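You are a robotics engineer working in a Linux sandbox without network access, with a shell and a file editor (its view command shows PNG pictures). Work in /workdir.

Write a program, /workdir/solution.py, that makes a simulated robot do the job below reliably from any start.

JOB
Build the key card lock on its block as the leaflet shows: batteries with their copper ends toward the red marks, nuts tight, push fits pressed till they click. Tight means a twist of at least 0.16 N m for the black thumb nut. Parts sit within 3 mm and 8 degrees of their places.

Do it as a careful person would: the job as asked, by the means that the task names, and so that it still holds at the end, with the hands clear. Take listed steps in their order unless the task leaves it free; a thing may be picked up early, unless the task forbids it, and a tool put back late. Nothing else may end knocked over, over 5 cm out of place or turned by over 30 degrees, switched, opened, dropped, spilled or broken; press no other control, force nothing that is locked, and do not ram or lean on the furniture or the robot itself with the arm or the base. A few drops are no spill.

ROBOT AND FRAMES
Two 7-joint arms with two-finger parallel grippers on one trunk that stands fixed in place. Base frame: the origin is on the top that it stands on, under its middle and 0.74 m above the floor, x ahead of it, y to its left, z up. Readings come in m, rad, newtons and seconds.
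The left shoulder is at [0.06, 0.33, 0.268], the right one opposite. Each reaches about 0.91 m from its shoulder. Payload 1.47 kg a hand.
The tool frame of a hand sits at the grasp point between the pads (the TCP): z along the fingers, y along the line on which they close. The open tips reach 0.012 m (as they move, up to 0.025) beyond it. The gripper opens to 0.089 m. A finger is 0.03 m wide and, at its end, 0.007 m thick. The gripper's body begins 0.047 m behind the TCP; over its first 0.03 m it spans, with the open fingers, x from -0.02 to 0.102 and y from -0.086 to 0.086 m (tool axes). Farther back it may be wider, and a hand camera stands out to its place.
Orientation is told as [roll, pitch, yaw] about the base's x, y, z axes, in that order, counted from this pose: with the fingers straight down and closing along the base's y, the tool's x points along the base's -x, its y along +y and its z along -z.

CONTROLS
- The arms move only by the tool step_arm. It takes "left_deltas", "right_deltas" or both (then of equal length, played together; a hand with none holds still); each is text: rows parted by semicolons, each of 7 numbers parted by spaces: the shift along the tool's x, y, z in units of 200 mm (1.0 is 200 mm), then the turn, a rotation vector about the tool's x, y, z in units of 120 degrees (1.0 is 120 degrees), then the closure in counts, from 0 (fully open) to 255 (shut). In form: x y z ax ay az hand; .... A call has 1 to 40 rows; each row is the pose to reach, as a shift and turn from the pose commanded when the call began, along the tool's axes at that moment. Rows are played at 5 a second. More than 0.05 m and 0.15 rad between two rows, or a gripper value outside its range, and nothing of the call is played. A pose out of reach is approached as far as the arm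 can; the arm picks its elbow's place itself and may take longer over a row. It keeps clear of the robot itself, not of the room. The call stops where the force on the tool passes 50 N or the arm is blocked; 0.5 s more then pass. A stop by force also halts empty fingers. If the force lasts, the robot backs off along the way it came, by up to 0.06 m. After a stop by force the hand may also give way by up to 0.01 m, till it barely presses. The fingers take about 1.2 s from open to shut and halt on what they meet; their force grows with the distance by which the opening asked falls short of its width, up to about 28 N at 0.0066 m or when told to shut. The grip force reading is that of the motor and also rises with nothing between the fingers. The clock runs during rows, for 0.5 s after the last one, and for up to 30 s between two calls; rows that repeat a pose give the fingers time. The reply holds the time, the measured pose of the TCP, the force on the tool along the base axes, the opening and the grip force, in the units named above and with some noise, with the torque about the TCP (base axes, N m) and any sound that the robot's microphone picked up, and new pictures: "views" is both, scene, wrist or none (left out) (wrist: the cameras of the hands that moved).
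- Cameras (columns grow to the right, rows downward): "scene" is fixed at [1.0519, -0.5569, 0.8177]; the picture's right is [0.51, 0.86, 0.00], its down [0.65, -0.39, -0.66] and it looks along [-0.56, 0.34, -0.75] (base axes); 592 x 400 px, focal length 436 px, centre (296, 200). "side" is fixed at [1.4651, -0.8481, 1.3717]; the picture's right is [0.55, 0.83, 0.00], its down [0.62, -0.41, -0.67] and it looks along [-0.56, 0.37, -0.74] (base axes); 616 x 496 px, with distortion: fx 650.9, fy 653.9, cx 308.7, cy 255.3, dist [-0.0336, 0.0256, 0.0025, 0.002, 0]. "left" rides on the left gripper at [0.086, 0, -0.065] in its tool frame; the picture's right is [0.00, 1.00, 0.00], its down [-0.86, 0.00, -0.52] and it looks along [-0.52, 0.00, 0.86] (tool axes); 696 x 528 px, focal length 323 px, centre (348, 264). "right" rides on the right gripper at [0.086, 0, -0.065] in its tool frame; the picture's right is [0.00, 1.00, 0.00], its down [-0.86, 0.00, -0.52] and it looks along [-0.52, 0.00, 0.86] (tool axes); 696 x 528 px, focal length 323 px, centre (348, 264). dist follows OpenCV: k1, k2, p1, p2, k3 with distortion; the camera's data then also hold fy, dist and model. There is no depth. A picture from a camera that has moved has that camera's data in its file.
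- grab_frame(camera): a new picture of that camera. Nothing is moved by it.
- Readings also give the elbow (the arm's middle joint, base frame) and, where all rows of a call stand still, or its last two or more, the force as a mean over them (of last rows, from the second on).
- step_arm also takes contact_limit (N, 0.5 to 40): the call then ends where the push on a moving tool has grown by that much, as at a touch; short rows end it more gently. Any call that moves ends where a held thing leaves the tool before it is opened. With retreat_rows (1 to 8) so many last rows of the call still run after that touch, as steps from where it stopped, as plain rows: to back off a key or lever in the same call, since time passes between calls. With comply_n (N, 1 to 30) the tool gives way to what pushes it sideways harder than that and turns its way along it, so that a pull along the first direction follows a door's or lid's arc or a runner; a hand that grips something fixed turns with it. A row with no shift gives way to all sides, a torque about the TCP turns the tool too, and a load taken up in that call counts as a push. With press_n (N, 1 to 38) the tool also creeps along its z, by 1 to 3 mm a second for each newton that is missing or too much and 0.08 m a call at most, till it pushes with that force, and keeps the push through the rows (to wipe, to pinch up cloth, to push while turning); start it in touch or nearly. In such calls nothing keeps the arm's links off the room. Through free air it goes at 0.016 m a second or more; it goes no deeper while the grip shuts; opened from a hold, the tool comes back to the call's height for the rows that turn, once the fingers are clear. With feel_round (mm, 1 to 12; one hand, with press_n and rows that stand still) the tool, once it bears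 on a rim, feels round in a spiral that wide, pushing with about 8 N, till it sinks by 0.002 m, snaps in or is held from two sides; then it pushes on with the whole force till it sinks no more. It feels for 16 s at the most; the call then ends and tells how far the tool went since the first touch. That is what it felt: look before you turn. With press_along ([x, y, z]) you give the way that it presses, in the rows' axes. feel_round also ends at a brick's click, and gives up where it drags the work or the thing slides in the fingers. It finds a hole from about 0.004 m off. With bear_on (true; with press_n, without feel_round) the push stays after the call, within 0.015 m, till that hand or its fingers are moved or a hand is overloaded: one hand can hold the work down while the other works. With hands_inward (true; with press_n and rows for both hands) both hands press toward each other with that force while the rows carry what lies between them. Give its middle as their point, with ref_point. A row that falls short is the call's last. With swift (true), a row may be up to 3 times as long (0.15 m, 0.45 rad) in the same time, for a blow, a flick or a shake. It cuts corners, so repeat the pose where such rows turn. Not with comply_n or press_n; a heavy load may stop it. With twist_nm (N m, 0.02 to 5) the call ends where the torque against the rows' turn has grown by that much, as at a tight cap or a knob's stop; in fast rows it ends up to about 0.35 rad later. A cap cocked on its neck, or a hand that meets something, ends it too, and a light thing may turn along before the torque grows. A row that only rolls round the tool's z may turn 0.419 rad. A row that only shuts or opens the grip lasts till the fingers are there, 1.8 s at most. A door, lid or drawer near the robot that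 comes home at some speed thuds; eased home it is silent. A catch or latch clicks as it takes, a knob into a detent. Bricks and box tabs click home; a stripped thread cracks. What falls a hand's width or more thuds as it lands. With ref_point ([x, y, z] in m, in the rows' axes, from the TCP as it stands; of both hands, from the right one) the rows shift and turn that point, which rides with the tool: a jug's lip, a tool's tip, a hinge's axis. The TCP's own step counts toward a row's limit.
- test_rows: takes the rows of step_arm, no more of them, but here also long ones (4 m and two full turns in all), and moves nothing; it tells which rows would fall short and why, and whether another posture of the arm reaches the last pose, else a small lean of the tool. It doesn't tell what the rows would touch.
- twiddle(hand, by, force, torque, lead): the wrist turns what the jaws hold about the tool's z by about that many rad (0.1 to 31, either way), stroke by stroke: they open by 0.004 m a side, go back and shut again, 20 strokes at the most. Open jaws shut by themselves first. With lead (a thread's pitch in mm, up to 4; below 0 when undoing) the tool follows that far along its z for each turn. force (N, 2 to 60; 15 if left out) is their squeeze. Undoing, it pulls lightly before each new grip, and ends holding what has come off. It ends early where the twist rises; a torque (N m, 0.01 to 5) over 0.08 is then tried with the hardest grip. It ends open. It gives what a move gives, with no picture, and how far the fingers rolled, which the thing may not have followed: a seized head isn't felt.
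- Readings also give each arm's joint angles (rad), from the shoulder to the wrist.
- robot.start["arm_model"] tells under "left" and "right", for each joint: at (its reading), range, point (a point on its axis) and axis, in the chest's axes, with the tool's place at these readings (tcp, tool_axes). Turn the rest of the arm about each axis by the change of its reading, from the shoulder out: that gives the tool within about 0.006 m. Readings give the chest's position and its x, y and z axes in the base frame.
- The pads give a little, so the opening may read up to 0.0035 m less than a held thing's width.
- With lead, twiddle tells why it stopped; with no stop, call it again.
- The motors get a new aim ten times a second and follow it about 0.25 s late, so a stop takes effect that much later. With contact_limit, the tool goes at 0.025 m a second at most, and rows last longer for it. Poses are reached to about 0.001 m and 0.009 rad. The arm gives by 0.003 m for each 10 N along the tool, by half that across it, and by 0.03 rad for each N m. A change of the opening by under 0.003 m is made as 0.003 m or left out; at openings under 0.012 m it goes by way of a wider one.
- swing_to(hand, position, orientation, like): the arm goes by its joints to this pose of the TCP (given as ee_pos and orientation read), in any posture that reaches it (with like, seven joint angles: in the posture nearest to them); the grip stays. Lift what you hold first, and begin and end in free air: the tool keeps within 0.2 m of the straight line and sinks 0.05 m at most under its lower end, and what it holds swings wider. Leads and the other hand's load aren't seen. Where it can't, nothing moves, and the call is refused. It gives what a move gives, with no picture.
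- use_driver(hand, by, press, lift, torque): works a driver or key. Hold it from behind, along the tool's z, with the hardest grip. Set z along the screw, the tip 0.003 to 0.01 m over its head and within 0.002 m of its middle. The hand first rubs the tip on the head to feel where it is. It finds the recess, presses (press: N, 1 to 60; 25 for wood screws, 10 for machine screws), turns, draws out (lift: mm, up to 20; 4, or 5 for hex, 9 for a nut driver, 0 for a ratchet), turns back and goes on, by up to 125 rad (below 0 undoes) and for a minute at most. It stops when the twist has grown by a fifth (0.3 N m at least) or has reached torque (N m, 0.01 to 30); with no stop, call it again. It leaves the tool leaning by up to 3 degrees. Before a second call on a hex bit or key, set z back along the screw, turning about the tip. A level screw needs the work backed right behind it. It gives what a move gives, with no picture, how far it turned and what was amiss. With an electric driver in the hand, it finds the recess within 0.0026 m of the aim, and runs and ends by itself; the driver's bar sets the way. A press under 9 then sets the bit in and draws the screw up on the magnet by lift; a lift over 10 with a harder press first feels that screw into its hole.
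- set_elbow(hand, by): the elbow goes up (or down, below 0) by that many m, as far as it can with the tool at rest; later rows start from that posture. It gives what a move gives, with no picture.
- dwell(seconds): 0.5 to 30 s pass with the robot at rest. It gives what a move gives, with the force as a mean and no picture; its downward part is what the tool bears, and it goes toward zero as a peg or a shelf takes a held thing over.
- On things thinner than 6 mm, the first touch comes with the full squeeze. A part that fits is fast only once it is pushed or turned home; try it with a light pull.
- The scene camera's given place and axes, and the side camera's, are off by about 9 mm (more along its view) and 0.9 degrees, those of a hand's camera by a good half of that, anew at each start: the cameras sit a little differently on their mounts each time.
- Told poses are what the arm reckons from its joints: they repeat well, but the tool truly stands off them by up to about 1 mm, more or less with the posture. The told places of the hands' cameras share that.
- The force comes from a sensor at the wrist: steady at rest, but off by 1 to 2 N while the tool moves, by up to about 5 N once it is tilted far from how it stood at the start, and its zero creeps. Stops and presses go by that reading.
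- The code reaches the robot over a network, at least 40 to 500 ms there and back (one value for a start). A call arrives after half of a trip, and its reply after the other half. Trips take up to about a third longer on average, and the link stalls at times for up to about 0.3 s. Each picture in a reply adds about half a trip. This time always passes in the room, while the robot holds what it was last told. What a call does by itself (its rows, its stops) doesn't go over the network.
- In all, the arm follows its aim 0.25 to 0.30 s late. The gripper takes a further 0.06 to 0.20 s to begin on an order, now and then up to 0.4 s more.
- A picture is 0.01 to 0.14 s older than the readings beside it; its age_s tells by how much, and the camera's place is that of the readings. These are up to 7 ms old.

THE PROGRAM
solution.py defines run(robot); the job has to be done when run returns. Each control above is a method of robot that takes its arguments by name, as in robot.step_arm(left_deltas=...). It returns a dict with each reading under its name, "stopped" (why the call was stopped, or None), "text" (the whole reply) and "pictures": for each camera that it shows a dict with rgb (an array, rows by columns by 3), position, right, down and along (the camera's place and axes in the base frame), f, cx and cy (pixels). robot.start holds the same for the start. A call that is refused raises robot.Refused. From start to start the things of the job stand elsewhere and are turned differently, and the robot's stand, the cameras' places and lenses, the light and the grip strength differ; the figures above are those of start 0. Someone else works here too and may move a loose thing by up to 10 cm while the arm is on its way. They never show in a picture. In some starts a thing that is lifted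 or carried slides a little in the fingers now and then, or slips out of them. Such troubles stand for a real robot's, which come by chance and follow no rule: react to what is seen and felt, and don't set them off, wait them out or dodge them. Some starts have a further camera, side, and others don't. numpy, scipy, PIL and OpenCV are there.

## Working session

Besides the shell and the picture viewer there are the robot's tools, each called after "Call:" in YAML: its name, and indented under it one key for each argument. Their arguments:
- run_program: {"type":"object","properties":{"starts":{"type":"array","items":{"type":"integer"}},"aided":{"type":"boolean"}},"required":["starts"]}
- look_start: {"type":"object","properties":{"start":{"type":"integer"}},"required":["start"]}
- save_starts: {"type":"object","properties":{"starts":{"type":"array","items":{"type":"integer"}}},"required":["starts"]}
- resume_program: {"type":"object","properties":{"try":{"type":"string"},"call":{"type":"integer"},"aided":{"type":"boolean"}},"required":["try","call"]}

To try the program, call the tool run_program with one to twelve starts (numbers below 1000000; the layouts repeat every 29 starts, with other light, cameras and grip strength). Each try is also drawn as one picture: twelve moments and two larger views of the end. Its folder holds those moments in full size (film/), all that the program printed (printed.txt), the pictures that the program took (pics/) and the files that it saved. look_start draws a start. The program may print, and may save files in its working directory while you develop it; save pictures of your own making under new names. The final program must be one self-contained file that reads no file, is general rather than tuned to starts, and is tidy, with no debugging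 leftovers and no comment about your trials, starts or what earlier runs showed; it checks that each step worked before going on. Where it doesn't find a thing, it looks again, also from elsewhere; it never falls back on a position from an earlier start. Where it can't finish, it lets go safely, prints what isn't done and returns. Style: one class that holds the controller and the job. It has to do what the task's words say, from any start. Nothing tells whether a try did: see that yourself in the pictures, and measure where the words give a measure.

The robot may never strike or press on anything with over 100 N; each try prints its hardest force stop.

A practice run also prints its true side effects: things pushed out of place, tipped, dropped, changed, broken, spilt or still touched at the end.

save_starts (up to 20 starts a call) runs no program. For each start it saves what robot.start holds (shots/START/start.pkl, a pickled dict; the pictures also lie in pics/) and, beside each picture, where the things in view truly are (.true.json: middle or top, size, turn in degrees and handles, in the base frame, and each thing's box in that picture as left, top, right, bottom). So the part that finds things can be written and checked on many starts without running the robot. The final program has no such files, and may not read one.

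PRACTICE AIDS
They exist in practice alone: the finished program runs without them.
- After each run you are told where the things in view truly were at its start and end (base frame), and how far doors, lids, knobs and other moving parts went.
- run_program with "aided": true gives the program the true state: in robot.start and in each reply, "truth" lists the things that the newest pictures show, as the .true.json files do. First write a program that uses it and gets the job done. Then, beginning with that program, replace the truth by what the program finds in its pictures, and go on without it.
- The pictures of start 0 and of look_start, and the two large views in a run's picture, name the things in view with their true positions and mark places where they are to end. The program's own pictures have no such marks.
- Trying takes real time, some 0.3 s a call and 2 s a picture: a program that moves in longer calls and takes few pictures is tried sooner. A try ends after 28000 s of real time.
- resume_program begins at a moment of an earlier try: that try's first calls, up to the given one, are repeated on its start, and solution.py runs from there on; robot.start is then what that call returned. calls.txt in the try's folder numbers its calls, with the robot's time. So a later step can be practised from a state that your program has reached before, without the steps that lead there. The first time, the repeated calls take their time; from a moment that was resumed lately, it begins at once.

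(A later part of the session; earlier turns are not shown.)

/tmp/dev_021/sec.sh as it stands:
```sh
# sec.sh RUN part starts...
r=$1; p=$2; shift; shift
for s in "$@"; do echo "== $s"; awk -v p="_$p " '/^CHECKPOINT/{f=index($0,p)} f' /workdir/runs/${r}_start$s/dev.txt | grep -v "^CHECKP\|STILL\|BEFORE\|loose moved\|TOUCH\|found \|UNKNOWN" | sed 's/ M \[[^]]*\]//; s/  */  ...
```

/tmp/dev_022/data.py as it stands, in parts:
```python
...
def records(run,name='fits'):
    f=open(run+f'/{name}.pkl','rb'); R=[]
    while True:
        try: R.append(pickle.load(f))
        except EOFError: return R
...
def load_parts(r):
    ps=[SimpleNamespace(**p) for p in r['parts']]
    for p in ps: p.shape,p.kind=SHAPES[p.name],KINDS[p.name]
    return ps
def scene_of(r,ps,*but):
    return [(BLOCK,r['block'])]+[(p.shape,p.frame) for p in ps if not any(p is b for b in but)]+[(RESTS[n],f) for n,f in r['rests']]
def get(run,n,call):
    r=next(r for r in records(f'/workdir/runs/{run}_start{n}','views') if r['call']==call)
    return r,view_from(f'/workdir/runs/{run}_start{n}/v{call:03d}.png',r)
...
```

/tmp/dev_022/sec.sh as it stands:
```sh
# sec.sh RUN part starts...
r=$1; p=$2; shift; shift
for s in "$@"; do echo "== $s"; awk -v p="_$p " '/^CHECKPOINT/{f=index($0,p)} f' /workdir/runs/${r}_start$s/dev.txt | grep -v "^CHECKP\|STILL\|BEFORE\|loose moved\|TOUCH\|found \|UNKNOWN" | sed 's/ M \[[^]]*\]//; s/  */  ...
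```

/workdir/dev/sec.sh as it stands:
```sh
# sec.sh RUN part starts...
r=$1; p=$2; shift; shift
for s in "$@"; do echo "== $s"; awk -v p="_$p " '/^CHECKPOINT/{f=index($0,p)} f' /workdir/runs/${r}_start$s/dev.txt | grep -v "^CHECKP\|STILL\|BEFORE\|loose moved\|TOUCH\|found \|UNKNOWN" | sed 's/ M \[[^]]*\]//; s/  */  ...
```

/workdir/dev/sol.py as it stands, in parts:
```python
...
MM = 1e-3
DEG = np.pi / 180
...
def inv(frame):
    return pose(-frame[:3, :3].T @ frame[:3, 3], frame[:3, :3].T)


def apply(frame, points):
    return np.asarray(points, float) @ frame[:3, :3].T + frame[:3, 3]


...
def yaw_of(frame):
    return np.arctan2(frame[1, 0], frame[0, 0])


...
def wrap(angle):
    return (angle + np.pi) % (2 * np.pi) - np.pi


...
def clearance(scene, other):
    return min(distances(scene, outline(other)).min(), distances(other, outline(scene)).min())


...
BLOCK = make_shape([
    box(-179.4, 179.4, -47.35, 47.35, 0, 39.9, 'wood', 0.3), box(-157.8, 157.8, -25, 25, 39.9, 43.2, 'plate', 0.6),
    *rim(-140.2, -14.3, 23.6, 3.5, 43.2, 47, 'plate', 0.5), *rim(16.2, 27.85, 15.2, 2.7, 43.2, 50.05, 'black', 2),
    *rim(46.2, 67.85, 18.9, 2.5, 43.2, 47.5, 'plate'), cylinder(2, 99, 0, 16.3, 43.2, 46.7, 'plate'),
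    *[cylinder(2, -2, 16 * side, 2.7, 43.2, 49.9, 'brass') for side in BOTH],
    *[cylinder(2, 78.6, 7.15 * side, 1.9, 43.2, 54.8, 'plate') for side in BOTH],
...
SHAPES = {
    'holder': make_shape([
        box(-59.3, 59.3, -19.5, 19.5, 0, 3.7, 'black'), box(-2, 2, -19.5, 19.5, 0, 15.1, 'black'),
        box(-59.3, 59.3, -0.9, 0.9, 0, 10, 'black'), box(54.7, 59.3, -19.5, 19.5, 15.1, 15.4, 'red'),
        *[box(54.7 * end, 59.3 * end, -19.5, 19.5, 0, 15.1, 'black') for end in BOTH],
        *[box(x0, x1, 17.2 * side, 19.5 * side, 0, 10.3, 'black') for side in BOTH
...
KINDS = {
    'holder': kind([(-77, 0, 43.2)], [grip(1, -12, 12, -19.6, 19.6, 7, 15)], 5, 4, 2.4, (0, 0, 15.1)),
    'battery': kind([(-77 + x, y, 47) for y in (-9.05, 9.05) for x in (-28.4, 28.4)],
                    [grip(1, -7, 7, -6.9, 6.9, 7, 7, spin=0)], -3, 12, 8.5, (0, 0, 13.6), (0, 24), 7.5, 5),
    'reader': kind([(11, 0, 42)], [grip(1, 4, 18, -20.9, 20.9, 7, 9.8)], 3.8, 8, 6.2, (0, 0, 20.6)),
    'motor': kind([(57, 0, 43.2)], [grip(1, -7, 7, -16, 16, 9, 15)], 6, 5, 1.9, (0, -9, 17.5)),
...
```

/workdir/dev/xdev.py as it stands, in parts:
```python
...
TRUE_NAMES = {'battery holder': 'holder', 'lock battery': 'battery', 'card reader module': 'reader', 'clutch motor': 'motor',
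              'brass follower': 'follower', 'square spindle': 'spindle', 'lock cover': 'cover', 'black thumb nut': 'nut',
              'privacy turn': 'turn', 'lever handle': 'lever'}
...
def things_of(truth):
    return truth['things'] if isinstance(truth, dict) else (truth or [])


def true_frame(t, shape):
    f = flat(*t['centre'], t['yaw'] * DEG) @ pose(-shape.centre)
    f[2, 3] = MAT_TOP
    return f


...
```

```bash
cd /workdir; cat > dev/mv.py <<'E'
exec(open('/workdir/dev/data.py').read())
for d in sorted(sum((glob.glob(f'/workdir/runs/{a}_*') for a in sys.argv[1:]),[])):
    try: R=records(d,'views')
    except Exception: continue
    seen=set(); out=[]
    for r in R:
        if r['block'] is None or not r['parts'] or r['held']: continue
        ps=load_parts(r)
        for t in things_of(r['truth']):
            n=TRUE_NAMES.get(t['name'])
            if not n or n in seen: continue
            mine=[p for p in ps if p.name==n]
            if len(mine)<len(KINDS[n].seats): continue
            ds=[np.linalg.norm(t['centre']-apply(p.frame,p.shape.centre)) for p in mine]
            if min(ds)>0.008:
                seen.add(n); loose=[p for p in mine if p.seat is None]
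                if not loose: continue
                p=min(loose,key=lambda p:np.linalg.norm((apply(p.frame,p.shape.centre)-r['tool'][:3,3])[:2]))
                f=true_frame(t,p.shape)
                out.append(f"{n}@{r['call']} t={r.get('time')} by {((t['centre']-apply(p.frame,p.shape.centre))@r['block'][:3,:3]/MM).round()} yaw {wrap(t['yaw']*DEG-yaw_of(p.frame))/DEG:.0f} tilt {t['tilt']} room {clearance(scene_of(r,ps,p),[(p.shape,f)])/MM:.0f} (no rests {clearance(scene_of(r,ps,p)[:len(ps)],[(p.shape,f)])/MM:.0f})")
    print(d.split('/')[-1],len(R),out)
E
python3 dev/mv.py 019 020 021 022 023
```

```text
019_start22 14 []
019_start24 14 []
019_start9 18 []
020_start1 10 []
020_start2 10 []
020_start20 71 ['spindle@175 t=364.8 by [385.  75.   0.] yaw 42 tilt 0 room -7 (no rests 59)']
020_start22 10 []
020_start24 10 []
020_start3 36 []
020_start4 10 []
020_start5 10 []
020_start6 11 []
020_start7 10 []
020_start8 38 ['spindle@141 t=308.3 by [544. -86.  -0.] yaw -6 tilt 0 room -7 (no rests 59)']
020_start9 10 []
021_start1 139 ['lever@50 t=115.4 by [ 325. -143.   -0.] yaw -90 tilt 0 room 52 (no rests 52)', 'battery@79 t=162.2 by [30. -3. -0.] yaw -0 tilt 21 room -1 (no rests 9)', 'spindle@136 t=252.0 by [544. -86.   0.] yaw 4 tilt 0 room -8 (no rests 57)']
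021_start2 119 ['lever@50 t=120.0 by [ 259. -143.   -0.] yaw -90 tilt 0 room 50 (no rests 50)', 'holder@54 t=124.8 by [-39. -46.   0.] yaw 2 tilt 0 room 80 (no rests 80)', 'spindle@109 t=210.6 by [545. -87.  -0.] yaw 0 tilt 0 room -7 (no rests 58)', 'reader@431 t=686.8 by [-75. -59.  45.] yaw 91 tilt 10 room -20 (no rests -20)']
021_start20 92 ['motor@222 t=396.2 by [22. 20.  0.] yaw -4 tilt 0 room 18 (no rests 18)']
021_start22 122 ['holder@56 t=111.9 by [ 57. -39.   4.] yaw -0 tilt 4 room 10 (no rests 10)']
021_start24 105 ['nut@396 t=883.5 by [-84. -10.   0.] yaw 34 tilt 0 room 80 (no rests 80)', 'spindle@441 t=959.2 by [-19.  -2.  -0.] yaw -56 tilt 0 room -8 (no rests 60)']
021_start26 100 []
021_start4 113 ['battery@130 t=215.5 by [89. -1. -0.] yaw 1 tilt 30 room -1 (no rests 39)']
021_start5 120 ['spindle@267 t=444.9 by [-153.   62.   -0.] yaw -48 tilt 0 room -7 (no rests 57)']
021_start6 222 ['turn@48 t=67.9 by [-312.  173.    1.] yaw -14 tilt 0 room 80 (no rests 80)', 'motor@445 t=605.7 by [-74. 150.   0.] yaw 167 tilt 0 room 80 (no rests 80)', 'cover@470 t=644.9 by [53. 26. -0.] yaw 1 tilt 0 room 7 (no rests 7)', 'battery@470 t=644.9 by [-204. -110.   40.] yaw -144 tilt 165 room -14 (no rests -14)', 'spindle@698 t=992.8 by [175. 350.  -0.] yaw -1 tilt 0 room 62 (no rests 62)']
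021_start7 204 ['spindle@953 t=1652.0 by [ 310. -181.   -0.] yaw -87 tilt 0 room -7 (no rests 58)', 'lever@1117 t=2040.4 by [ -3. -44. -71.] yaw -162 tilt 90 room -3 (no rests -3)']
021_start9 252 ['battery@161 t=263.3 by [-281.   -9.  -55.] yaw -1 tilt 1 room -3 (no rests -1)', 'reader@161 t=263.3 by [-65.   6.  -4.] yaw 3 tilt 13 room 28 (no rests 36)', 'motor@161 t=263.3 by [-4. 10.  0.] yaw -4 tilt 0 room 30 (no rests 30)', 'nut@161 t=263.3 by [-5.  7.  0.] yaw 61 tilt 0 room 37 (no rests 37)', 'spindle@366 t=535.4 by [-51. 111.  -0.] yaw 15 tilt 0 room -8 (no rests 62)']
022_start30 20 []
022_start31 36 ['cover@24 t=39.5 by [-43.  32.  -0.] yaw 0 tilt 0 room 9 (no rests 9)']
022_start33 32 []
022_start34 36 []
022_start36 16 ['cover@24 t=36.8 by [61. -7. -0.] yaw 0 tilt 0 room 11 (no rests 13)']
022_start38 36 []
022_start49 32 []
022_start51 36 []
022_start55 20 []
023_start58 101 []
023_start61 70 []
023_start66 102 []
023_start67 70 []
023_start68 73 []
023_start69 67 []
023_start70 82 ['cover@196 t=388.7 by [-59.  24.  -0.] yaw 0 tilt 0 room 1 (no rests 18)']
023_start71 87 []
023_start72 66 []
023_start80 67 []
```

```bash
cd /workdir
sh dev/sec.sh 023 lever 61 67 69 72| cut -c1-150; sh dev/sec.sh 023 cover 70 | head -40 | cut -c1-150
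```

```text
== 61
PLAN lever right cost 2.65 lean 45/46 x-axis [-0.09 0.99 0.09] tip [ 6.31 -25.83 26.69] slack 18 0.8 s at 1043 s
 confirm (0.77 -1.38 0.00 | 0.00 0.00 -0.11)
 TRUE lever off by [-0.8 -2.4 -0.1] yaw 1 tilt 0
 confirm (0.44 -0.56 0.00 | 0.00 0.00 -0.00)
 taken w 17.3 27.8 q [ 0.26 1.16 0.02 1.05 0.34 0.15 -1.85]
 HELD line_up lever off by [-2.3 0.3 -0.7] yaw 0 tilt 1
 442 measure_held lever moved (0.16 0.19 -0.16 | -0.07 0.00 -0.08) share 0.55 at (99.80 -0.14 106.53 | -0.51 -0.12 1.10)
 442 measure_block block moved (-0.46 0.10 -0.01 | -0.02 0.00 -0.03) share 0.97 at (554.46 -107.66 7.99 | -0.02 -0.00 9.62)
 touch (0.80 -0.49 1.55 | 0.44 -0.19 -0.17) F [ 0.5 -1.8 0.1] w 17.3
 press 12 (1.75 -0.23 1.23 | 1.26 -0.91 -0.09) F [-0.5 -3.8 10.1] w 17.3
 press 21 (4.56 -1.22 0.11 | 2.63 -1.98 -0.18) F [ 0.1 -3.9 19.1] w 17.7
 [448 step_arm] heard: snap
 press 30 (6.39 -2.46 -0.77 | 2.57 -3.06 -0.02) F [ 2.3 -2.1 27.6] w 17.7
 straightened (6.84 -3.36 -0.48 | 2.44 -2.90 0.15) F [ 0.1 -1.6 -1.9]
 454 measure_block block moved (-0.23 -0.21 0.64 | -0.01 -0.02 -0.01) share 0.98 at (554.27 -107.90 8.64 | -0.01 -0.02 9.61)
 454 measure_seated lever moved (2.66 -2.01 -0.00 | -0.00 -0.00 -1.70) share 0.59 at (102.38 -2.66 74.50 | -0.00 -0.00 -0.52)
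 TRUE lever off by [ 2.4 -3. -4.3] yaw 3 tilt 5
END 1094.5
== 67
PLAN lever left cost 0.00 lean 0/0 x-axis [ 0. -1. -0.] tip [ 0. -27. 24.] slack 18 0.1 s at 978 s
 confirm (-0.41 0.13 0.00 | 0.00 0.00 0.07)
 TRUE lever off by [ 0.3 -1.7 -0.2] yaw 0 tilt 0
 confirm (0.04 0.17 0.00 | 0.00 0.00 0.02)
 taken w 17.7 27.7 q [-0.22 0.58 -0.01 1.68 -0. 0.87 -0.39]
 HELD line_up lever off by [ 2. 0.5 -0.4] yaw 0 tilt 0
 418 measure_held lever moved (-0.00 0.07 0.12 | 0.08 -0.00 0.00) share 0.37 at (97.77 0.47 107.24 | 0.20 0.13 0.32)
 418 measure_block block moved (-0.13 -0.09 -0.02 | 0.01 -0.00 0.04) share 0.95 at (527.55 159.64 7.98 | 0.01 0.00 80.64)
 touch (0.23 -0.26 1.27 | -0.12 -0.34 -0.00) F [-0.6 -0.7 0.4] w 17.7
 press 12 (0.29 -1.38 0.10 | 0.80 -0.23 -0.12) F [-0.6 -1. 10.2] w 17.7
 [423 step_arm] heard: snap
 press 21 (-0.13 -4.39 -3.60 | 0.17 0.00 -0.12) F [-1.1 -0.6 18.8] w 17.7
 straightened (-0.11 -4.89 -3.48 | -0.01 0.00 0.16) F [-0.7 -0.6 -2.2]
 429 measure_block block moved (0.30 0.18 -0.03 | 0.01 0.00 0.00) share 0.96 at (527.42 159.97 7.97 | 0.01 0.01 80.64)
 429 measure_seated lever moved (-0.19 -4.10 0.00 | -0.00 0.00 -0.64) share 0.59 at (98.94 -4.54 74.50 | -0.00 0.00 -0.36)
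 TRUE lever off by [ 0.2 0. -3.6] yaw 1 tilt 5
END 1024.3
== 69
PLAN lever right cost 1.13 lean 30/30 x-axis [-0. 1. 0.] tip [ 4.5 -27. 25.21] slack 18 0.4 s at 952 s
 confirm (-0.01 -0.37 0.00 | 0.00 0.00 -0.04)
 TRUE lever off by [ 0.5 -0.9 -0.2] yaw -0 tilt 0
 confirm (0.02 0.42 0.00 | 0.00 0.00 -0.01)
 taken w 17.5 28.5 q [ 0.11 0.97 0.03 1.22 -0.17 0.43 -1.34]
 HELD line_up lever off by [-1.6 0.2 0.1] yaw 0 tilt 0
 406 measure_held lever moved (0.06 0.04 -0.11 | -0.10 -0.00 -0.06) share 0.51 at (99.94 -0.21 106.57 | 0.11 0.23 1.51)
 406 measure_block block moved (-0.52 -2.45 -0.01 | -0.00 0.00 0.06) share 0.68 at (523.94 -175.81 7.99 | -0.00 0.00 1.14)
 touch (0.33 -0.08 18.99 | -0.06 -0.17 0.17) F [-0.5 -1.2 1.6] w 17.5
 touch (0.30 1.74 1.17 | 0.34 -0.11 0.06) F [-0.6 -1.2 1.4] w 17.5
 press 12 (1.69 2.44 0.82 | 1.15 -0.51 -0.06) F [-1.6 -1.8 10.2] w 17.5
 [413 step_arm] heard: snap
 press 21 (4.96 0.79 -1.04 | 1.33 -1.48 0.03) F [-0.5 -2.7 19.8] w 17.5
 straightened (5.05 0.50 -0.90 | 1.27 -1.30 0.38) F [-1.1 -1.5 -0.8]
 419 measure_block block moved (-0.18 0.60 -0.01 | -0.00 0.00 0.02) share 0.67 at (523.74 -175.21 7.99 | -0.00 0.00 1.15)
 419 measure_seated lever moved (1.79 -1.13 0.00 | -0.00 -0.00 0.18) share 0.38 at (101.21 -1.30 74.50 | -0.00 -0.00 1.45)
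 TRUE lever off by [ 3.8 -2. -3.6] yaw 2 tilt 5
END 1000.2
== 72
PLAN lever right cost 1.12 lean 31/31 x-axis [-0.07 -0.99 0.11] tip [ 4.46 -28.17 25.27] slack 18 0.3 s at 955 s
 confirm (0.26 0.52 0.00 | 0.00 0.00 0.05)
 TRUE lever off by [-0.4 -1.7 -0.1] yaw 0 tilt 0
 confirm (-0.15 -0.07 0.00 | 0.00 0.00 0.00)
 taken w 18.0 27.6 q [ 0.18 1.04 -0.04 1.08 -0.36 0.55 2.03]
 HELD line_up lever off by [2.4 0.6 0. ] yaw -1 tilt 0
 410 measure_held lever moved (-0.22 -0.38 0.37 | 0.07 -0.00 0.04) share 0.61 at (99.71 -0.56 105.98 | 0.29 -0.02 -0.08)
 410 measure_block block moved (0.00 -0.10 -0.02 | 0.01 0.00 0.05) share 0.90 at (535.65 -177.10 7.98 | 0.01 0.00 0.74)
 touch (0.38 0.70 1.19 | -0.10 0.13 0.12) F [-1.2 0.3 0.7] w 18.0
 press 12 (1.64 0.48 0.86 | 0.78 -0.44 -0.10) F [-2.1 -1.6 10.4] w 18.0
 press 21 (4.95 -1.86 -1.45 | 1.43 -1.70 -0.38) F [-0.6 -2.1 18.3] w 18.0
 press 30 (7.28 -2.94 -2.44 | 1.99 -2.60 -0.41) F [ 0.6 -0.9 27.5] w 17.5
 press 38 (9.14 -4.46 -3.70 | 1.75 -3.38 -0.50) F [-0.3 -1.2 36.3] w 17.5
 straightened (9.58 -4.76 -3.02 | 1.54 -3.30 0.08) F [ 0.4 1.2 -0.9]
 touch tip [100.61 -0.38 119.56] F [-0.4 0.2 1.4] w 0.0
 press 12 tip [103.19 1.06 118.66] F [-1.6 0.5 11.6] w 0.0
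 press 21 tip [103.06 2.89 118.26] F [-2.5 1.5 21.2] w 0.0
 [428 step_arm] heard: snap
 press 30 tip [ 99.93 3.8 117.36] F [-2.1 1.7 28. ] w 0.0
 432 measure_block block moved (0.13 0.14 0.03 | -0.02 -0.00 0.03) share 0.74 at (535.78 -176.95 8.03 | -0.02 -0.00 0.76)
 432 measure_seated lever moved (0.54 -0.48 0.00 | 0.00 0.00 -0.09) share 0.26 at (100.22 -1.23 74.50 | 0.00 0.00 -0.32)
 TRUE lever off by [ 5. -4.1 -3.7] yaw 3 tilt 5
END 1019.7
== 70
PLAN cover right cost 0.00 lean 0/0 x-axis [ 1. -0. -0.] tip [-0. 0. 11.] slack 18 0.1 s at 540 s
TROUBLE the cover is not where it was at call 292 tool (-1.16 -118.07 62.91 | -179.88 -0.14 -0.11) q [-0.02 0.26 -0.01 2.21 0.01 0.67 0.04]
 300 measure_block block moved (-0.74 0.33 0.03 | -0.00 -0.02 -0.06) share 0.78 at (545.12 -224.63 8.03 | -0.00 -0.02 -4.13)
INSPECT cover call 312 guess (0.37 -117.49 -0.04 | 0.00 0.02 -0.01) 8 s cpu share 0.79 score 1.41 (-58.44 -94.11 -0.02 | 0.00 0.02 0.40)
 TRUE cover off by [-0.1 0.3 -0.3] yaw -0 tilt 0
PLAN cover right cost 1.27 lean 0/0 x-axis [ 1. 0. -0.] tip [-0. 0. 11.] slack 6 0.2 s at 577 s
 confirm (-0.28 0.25 0.00 | 0.00 0.00 0.06)
 TRUE cover off by [ 0.2 0. -0.3] yaw -0 tilt 0
TROUBLE the cover has something in the way of the fingers at call 318 tool (-58.60 -93.74 51.98 | -179.77 -0.86 0.48) q [-0.02 0.14 0.06 2.42 -0.01 0.
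 326 measure_block block moved (-0.40 0.39 -0.49 | 0.00 -0.04 -0.01) share 0.79 at (544.74 -224.21 7.51 | -0.00 -0.04 -4.14)
INSPECT cover call 338 guess (-58.30 -94.26 0.53 | -0.00 0.04 0.47) 8 s cpu share 0.81 score 1.39 (-57.91 -94.47 0.53 | -0.00 0.04 0.44)
 TRUE cover off by [-0.2 0.2 -0.3] yaw -0 tilt 0
PLAN cover right cost 1.15 lean 0/0 x-axis [ 1. 0. -0.] tip [-0. 0. 11.] slack 6 0.2 s at 626 s
 confirm (-0.18 0.04 0.00 | 0.00 0.00 0.06)
 TRUE cover off by [ 0. 0.2 -0.3] yaw -0 tilt 0
 confirm (0.26 0.07 0.00 | 0.00 0.00 0.06)
 taken w 58.1 28.2 q [-0.01 0.13 0.04 2.43 0. 0.58 0.1 ]
 HELD line_up cover off by [ 0.3 -0. 0.9] yaw 0 tilt 1
 351 measure_held cover moved (-0.14 0.00 -0.01 | 0.00 0.02 -0.33) share 0.65 at (-0.07 -110.10 107.09 | -0.11 -0.11 -0.52)
 351 measure_block block moved (0.73 -0.27 -0.26 | -0.03 0.01 -0.07) share 0.70 at (545.45 -224.54 7.74 | -0.03 0.01 -4.22)
 touch (-0.18 -0.10 0.16 | -0.09 -0.05 0.07) F [-0.1 0.3 -1.5] w 58.1
 straightened (-0.55 0.88 0.26 | -0.09 -0.05 -0.21) F [-0.6 -0.4 -2.1]
 359 measure_block block moved (-0.91 -0.30 -0.18 | -0.01 -0.02 0.15) share 0.83 at (544.52 -224.77 7.82 | -0.01 -0.02 -4.07)
 359 measure_seated cover moved (0.42 1.03 0.00 | 0.00 -0.00 0.04) share 0.81 at (0.42 1.03 40.00 | 0.00 -0.00 0.04)
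 TRUE cover off by [ 0.9 0.8 -0.1] yaw 0 tilt 0
```

```bash
cd /workdir && cat > dev/fin.py <<'E'
# fin.py RUN starts : true end poses relative to the true block
import sys; a=sys.argv[1:]
exec(open('/workdir/dev/data.py').read())
def rel(truth,names):
    T=things_of(truth); b=[t for t in T if t['name']=='lock test block']
    if not b: return ''
    B=true_frame(b[0],BLOCK); out=[]
    for t in T:
        n=TRUE_NAMES.get(t['name'])
        if n in names:
            c=apply(inv(B),t['centre']); d=min((c-apply(s,SHAPES[n].centre) for s in KINDS[n].seats),key=np.linalg.norm)/MM
            if np.linalg.norm(d)<30: out.append('%s %.1f %.1f %.1f y%d t%d'%(n,*d,t['yaw']-b[0]['yaw'],t['tilt']))
    return ' | '.join(out)
if __name__=='__main__':
  for n in a[1:]:
    R=records(f'/workdir/runs/{a[0]}_start{n}','views')
    for r in [r for r in R if r['who']=='measure_seated'][-5:]: print(n,r['call'],rel(r['truth'],('lever','spindle','follower','cover','turn')))
E
python3 dev/fin.py 023 61 67 69 70 72 80; python3 - <<'E'
exec(open('/workdir/dev/data.py').read())
r=records('/workdir/runs/023_start69','views')[-1]
print(r['truth'] if not isinstance(r['truth'],dict) else {k:(v if k!='things' else [t for t in v if 'lever' in t['name'] or 'spindle' in t['name']]) for k,v in r['truth'].items()})
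E
ls runs/023_start69 | grep -v "^v\|^cp"; ls runs/023_start69/film
```

```text
61 305 follower 0.7 -1.4 0.3 y1 t0 | spindle 1.1 -2.4 -0.3 y1 t0 | cover 0.2 1.0 -0.3 y0 t0
61 374 follower 0.7 -1.4 0.3 y1 t0 | spindle 1.3 -1.4 -0.3 y1 t0 | cover 0.2 1.0 -0.3 y0 t0
61 405 follower 0.7 0.3 0.3 y2 t0 | spindle 1.3 0.3 -0.3 y2 t0 | cover 0.2 1.0 -0.3 y0 t0
61 429 follower 0.7 0.3 0.3 y2 t0 | spindle 1.3 0.3 -0.3 y2 t0 | cover 0.2 1.0 -0.3 y0 t0 | turn -0.1 1.4 0.3 y1 t0
61 454 follower 0.9 -0.4 0.3 y2 t1 | spindle 2.3 -1.6 0.8 y2 t5 | cover 0.2 1.0 -0.3 y0 t0 | lever 4.4 -5.1 -3.7 y2 t5 | turn 0.9 -1.1 0.3 y0 t0
67 312 follower 0.9 -1.3 0.3 y0 t0 | spindle 0.3 -0.5 -0.3 y0 t0 | cover 0.8 1.1 -0.3 y0 t0
67 344 follower 0.7 -0.3 0.3 y0 t0 | spindle 0.3 -0.5 -0.3 y0 t0 | cover 0.8 1.1 -0.3 y0 t0
67 375 follower -0.3 -0.4 0.3 y0 t0 | spindle -0.7 -0.6 -0.3 y0 t0 | cover -0.2 1.0 -0.3 y0 t0
67 405 follower -0.3 -0.4 0.3 y0 t0 | spindle -0.7 -0.6 -0.3 y0 t0 | cover -0.2 1.0 -0.3 y0 t0 | turn -0.2 -0.5 0.3 y-1 t0
67 429 follower -0.3 -0.4 0.3 y0 t1 | spindle -0.5 -1.6 0.8 y0 t5 | cover -0.2 1.0 -0.3 y0 t0 | lever -0.6 -4.6 -3.7 y0 t5 | turn -0.2 -0.5 0.3 y-1 t0
69 304 follower 0.5 0.4 0.3 y1 t0 | spindle 1.0 0.3 -0.3 y2 t0 | cover 0.0 1.0 -0.3 y0 t0
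69 338 follower 0.5 0.4 0.3 y1 t0 | spindle 1.0 0.3 -0.3 y2 t0 | cover 0.0 1.0 -0.3 y0 t0
69 369 follower 0.5 -0.6 0.3 y1 t0 | spindle 1.0 -0.7 -0.3 y1 t0 | cover 0.0 1.0 -0.3 y0 t0
69 393 follower 0.5 -0.6 0.3 y1 t0 | spindle 1.0 -0.7 -0.3 y1 t0 | cover 0.0 1.0 -0.3 y0 t0 | turn 0.0 -0.4 0.3 y0 t0
69 419 follower 0.5 0.4 0.3 y2 t1 | spindle 1.0 -1.7 0.8 y3 t5 | cover 0.0 1.0 -0.3 y0 t0 | lever 5.1 -4.2 -3.7 y3 t5 | turn 0.0 -0.4 0.3 y0 t0
70 359 follower 0.8 -0.4 0.3 y-1 t0 | spindle 1.3 -1.0 -0.3 y-1 t0 | cover -0.1 1.0 -0.3 y0 t0
70 391 follower 0.8 -0.4 0.3 y-1 t0 | spindle 1.3 -1.0 -0.3 y-1 t0 | cover -0.1 1.0 -0.3 y0 t0
70 422 follower 0.7 0.6 0.3 y-1 t0 | spindle 0.2 -0.1 -0.3 y-1 t0 | cover -1.1 0.9 -0.3 y0 t0
70 446 follower 0.7 0.6 0.3 y-1 t0 | spindle 0.2 -0.1 -0.3 y-1 t0 | cover -1.1 0.9 -0.3 y0 t0 | turn 0.4 -0.3 0.3 y0 t0
70 470 follower 0.8 -0.4 0.3 y0 t1 | spindle 0.4 -2.1 0.8 y0 t4 | cover -0.1 1.0 -0.3 y0 t0 | lever 0.9 -4.5 -2.6 y0 t4 | turn 0.4 -1.3 0.3 y0 t0
72 296 follower 0.5 -0.6 0.3 y0 t0 | spindle -0.0 -1.7 -0.3 y0 t0 | cover 0.0 1.0 -0.3 y0 t0
72 336 follower 0.5 -0.6 0.3 y0 t0 | spindle 1.0 -1.7 -0.3 y0 t0 | cover 1.0 1.0 -0.3 y0 t0
72 373 follower 0.5 -1.6 0.3 y0 t0 | spindle 1.0 -1.7 -0.3 y0 t0 | cover 1.0 1.0 -0.3 y0 t0
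72 397 follower 0.5 -0.6 0.3 y0 t0 | spindle 1.0 -1.7 -0.3 y0 t0 | cover 1.0 1.0 -0.3 y0 t0 | turn 0.0 -0.4 0.3 y0 t0
72 432 follower -0.5 -0.6 0.3 y3 t1 | spindle 1.0 -1.7 0.8 y3 t5 | cover 0.0 1.0 -0.3 y0 t0 | lever 5.1 -5.2 -3.7 y3 t5 | turn 0.0 -0.4 0.3 y0 t0
80 313 follower -0.8 -0.5 0.3 y0 t0 | spindle -1.2 -0.0 -0.3 y0 t0 | cover 0.0 0.0 -0.3 y0 t0
80 345 follower -0.8 -0.5 0.3 y0 t0 | spindle -1.2 -0.0 -0.3 y0 t0 | cover 0.0 0.0 -0.3 y0 t0
80 376 follower -0.8 -0.5 0.3 y0 t0 | spindle -1.2 -0.0 -0.3 y0 t0 | cover 1.0 0.3 -0.3 y0 t0
80 405 follower -0.8 -0.5 0.3 y0 t0 | spindle -1.2 -0.0 -0.3 y0 t0 | cover 1.0 0.3 -0.3 y0 t0 | turn 0.3 0.1 0.3 y1 t0
80 430 follower -1.1 0.5 0.3 y0 t1 | spindle -0.9 -1.0 0.8 y0 t5 | cover 0.7 1.2 -0.3 y0 t0 | lever -1.8 -4.6 -3.7 y0 t5 | turn 0.3 0.1 0.3 y1 t0
[{'name': 'lock test block', 'centre': [0.524, -0.173, 0.051], 'size': [0.36, 0.096, 0.085], 'yaw': 1.0, 'tilt': 0, 'foot_top_z': [0.008, 0.093]}, {'name': 'brass follower', 'centre': [0.618, -0.171, 0.058], 'size': [0.037, 0.026, 0.013], 'yaw': 3.0, 'tilt': 1, 'foot_top_z': [0.051, 0.064]}, {'name': 'square spindle', 'centre': [0.624, -0.173, 0.077], 'size': [0.017, 0.017, 0.051], 'yaw': 4.0, 'tilt': 5, 'foot_top_z': [0.051, 0.103]}, {'name': 'lock cover', 'centre': [0.524, -0.172, 0.065], 'size': [0.324, 0.058, 0.034], 'yaw': 1.0, 'tilt': 0, 'foot_top_z': [0.048, 0.082]}, {'name': 'battery holder', 'centre': [0.447, -0.175, 0.059], 'size': [0.118, 0.039, 0.016], 'yaw': 1.0, 'tilt': 0, 'foot_top_z': [0.051, 0.067]}, {'name': 'lock battery', 'centre': [0.419, -0.166, 0.062], 'size': [0.05, 0.014, 0.014], 'yaw': 1.0, 'tilt': 32, 'foot_top_z': [0.052, 0.072]}, {'name': 'lock battery', 'centre': [0.419, -0.184, 0.062], 'size': [0.05, 0.014, 0.014], 'yaw': 1.0, 'tilt': 13, 'foot_top_z':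 [0.054, 0.071]}, {'name': 'lock battery', 'centre': [0.476, -0.165, 0.062], 'size': [0.05, 0.014, 0.014], 'yaw': 1.0, 'tilt': 8, 'foot_top_z': [0.054, 0.07]}, {'name': 'lock battery', 'centre': [0.476, -0.183, 0.062], 'size': [0.05, 0.014, 0.014], 'yaw': 1.0, 'tilt': 15, 'foot_top_z': [0.053, 0.071]}, {'name': 'card reader module', 'centre': [0.535, -0.173, 0.061], 'size': [0.036, 0.042, 0.019], 'yaw': 2.0, 'tilt': 0, 'foot_top_z': [0.052, 0.071]}, {'name': 'clutch motor', 'centre': [0.581, -0.172, 0.06], 'size': [0.016, 0.032, 0.018], 'yaw': 1.0, 'tilt': 0, 'foot_top_z': [0.051, 0.069]}, {'name': 'black thumb nut', 'centre': [0.375, -0.176, 0.089], 'size': [0.022, 0.022, 0.014], 'yaw': 8.0, 'tilt': 0, 'foot_top_z': [0.082, 0.096]}, {'name': 'black thumb nut', 'centre': [0.563, -0.173, 0.089], 'size': [0.022, 0.022, 0.014], 'yaw': -2.0, 'tilt': 0, 'foot_top_z': [0.082, 0.096]}, {'name': 'lever handle', 'centre': [0.629, -0.223, 0.1], 'size': [0.024, 0.122, 0.042], 'yaw': 4.0, 'tilt': 5, 'foot_top_z': [0.074, 0.127]}, {'name': 'privacy turn', 'centre': [0.662, -0.171, 0.094], 'size': [0.026, 0.025, 0.023], 'yaw': 1.0, 'tilt': 0, 'foot_top_z': [0.083, 0.106]}, {'name': 'door lock kit board', 'centre': [0.525, -0.248, 0.016], 'size': [0.8, 0.33, 0.032], 'yaw': 1.0, 'tilt': 0, 'foot_top_z': [0.0, 0.032]}]
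calls.txt
dev.txt
film
film.png
log.txt
pics
printed.txt
solution.py
00_0s.png
01_38s.png
02_59s.png
03_124s.png
04_155s.png
05_214s.png
06_267s.png
07_370s.png
08_456s.png
09_706s.png
10_876s.png
11_1000s.png
```

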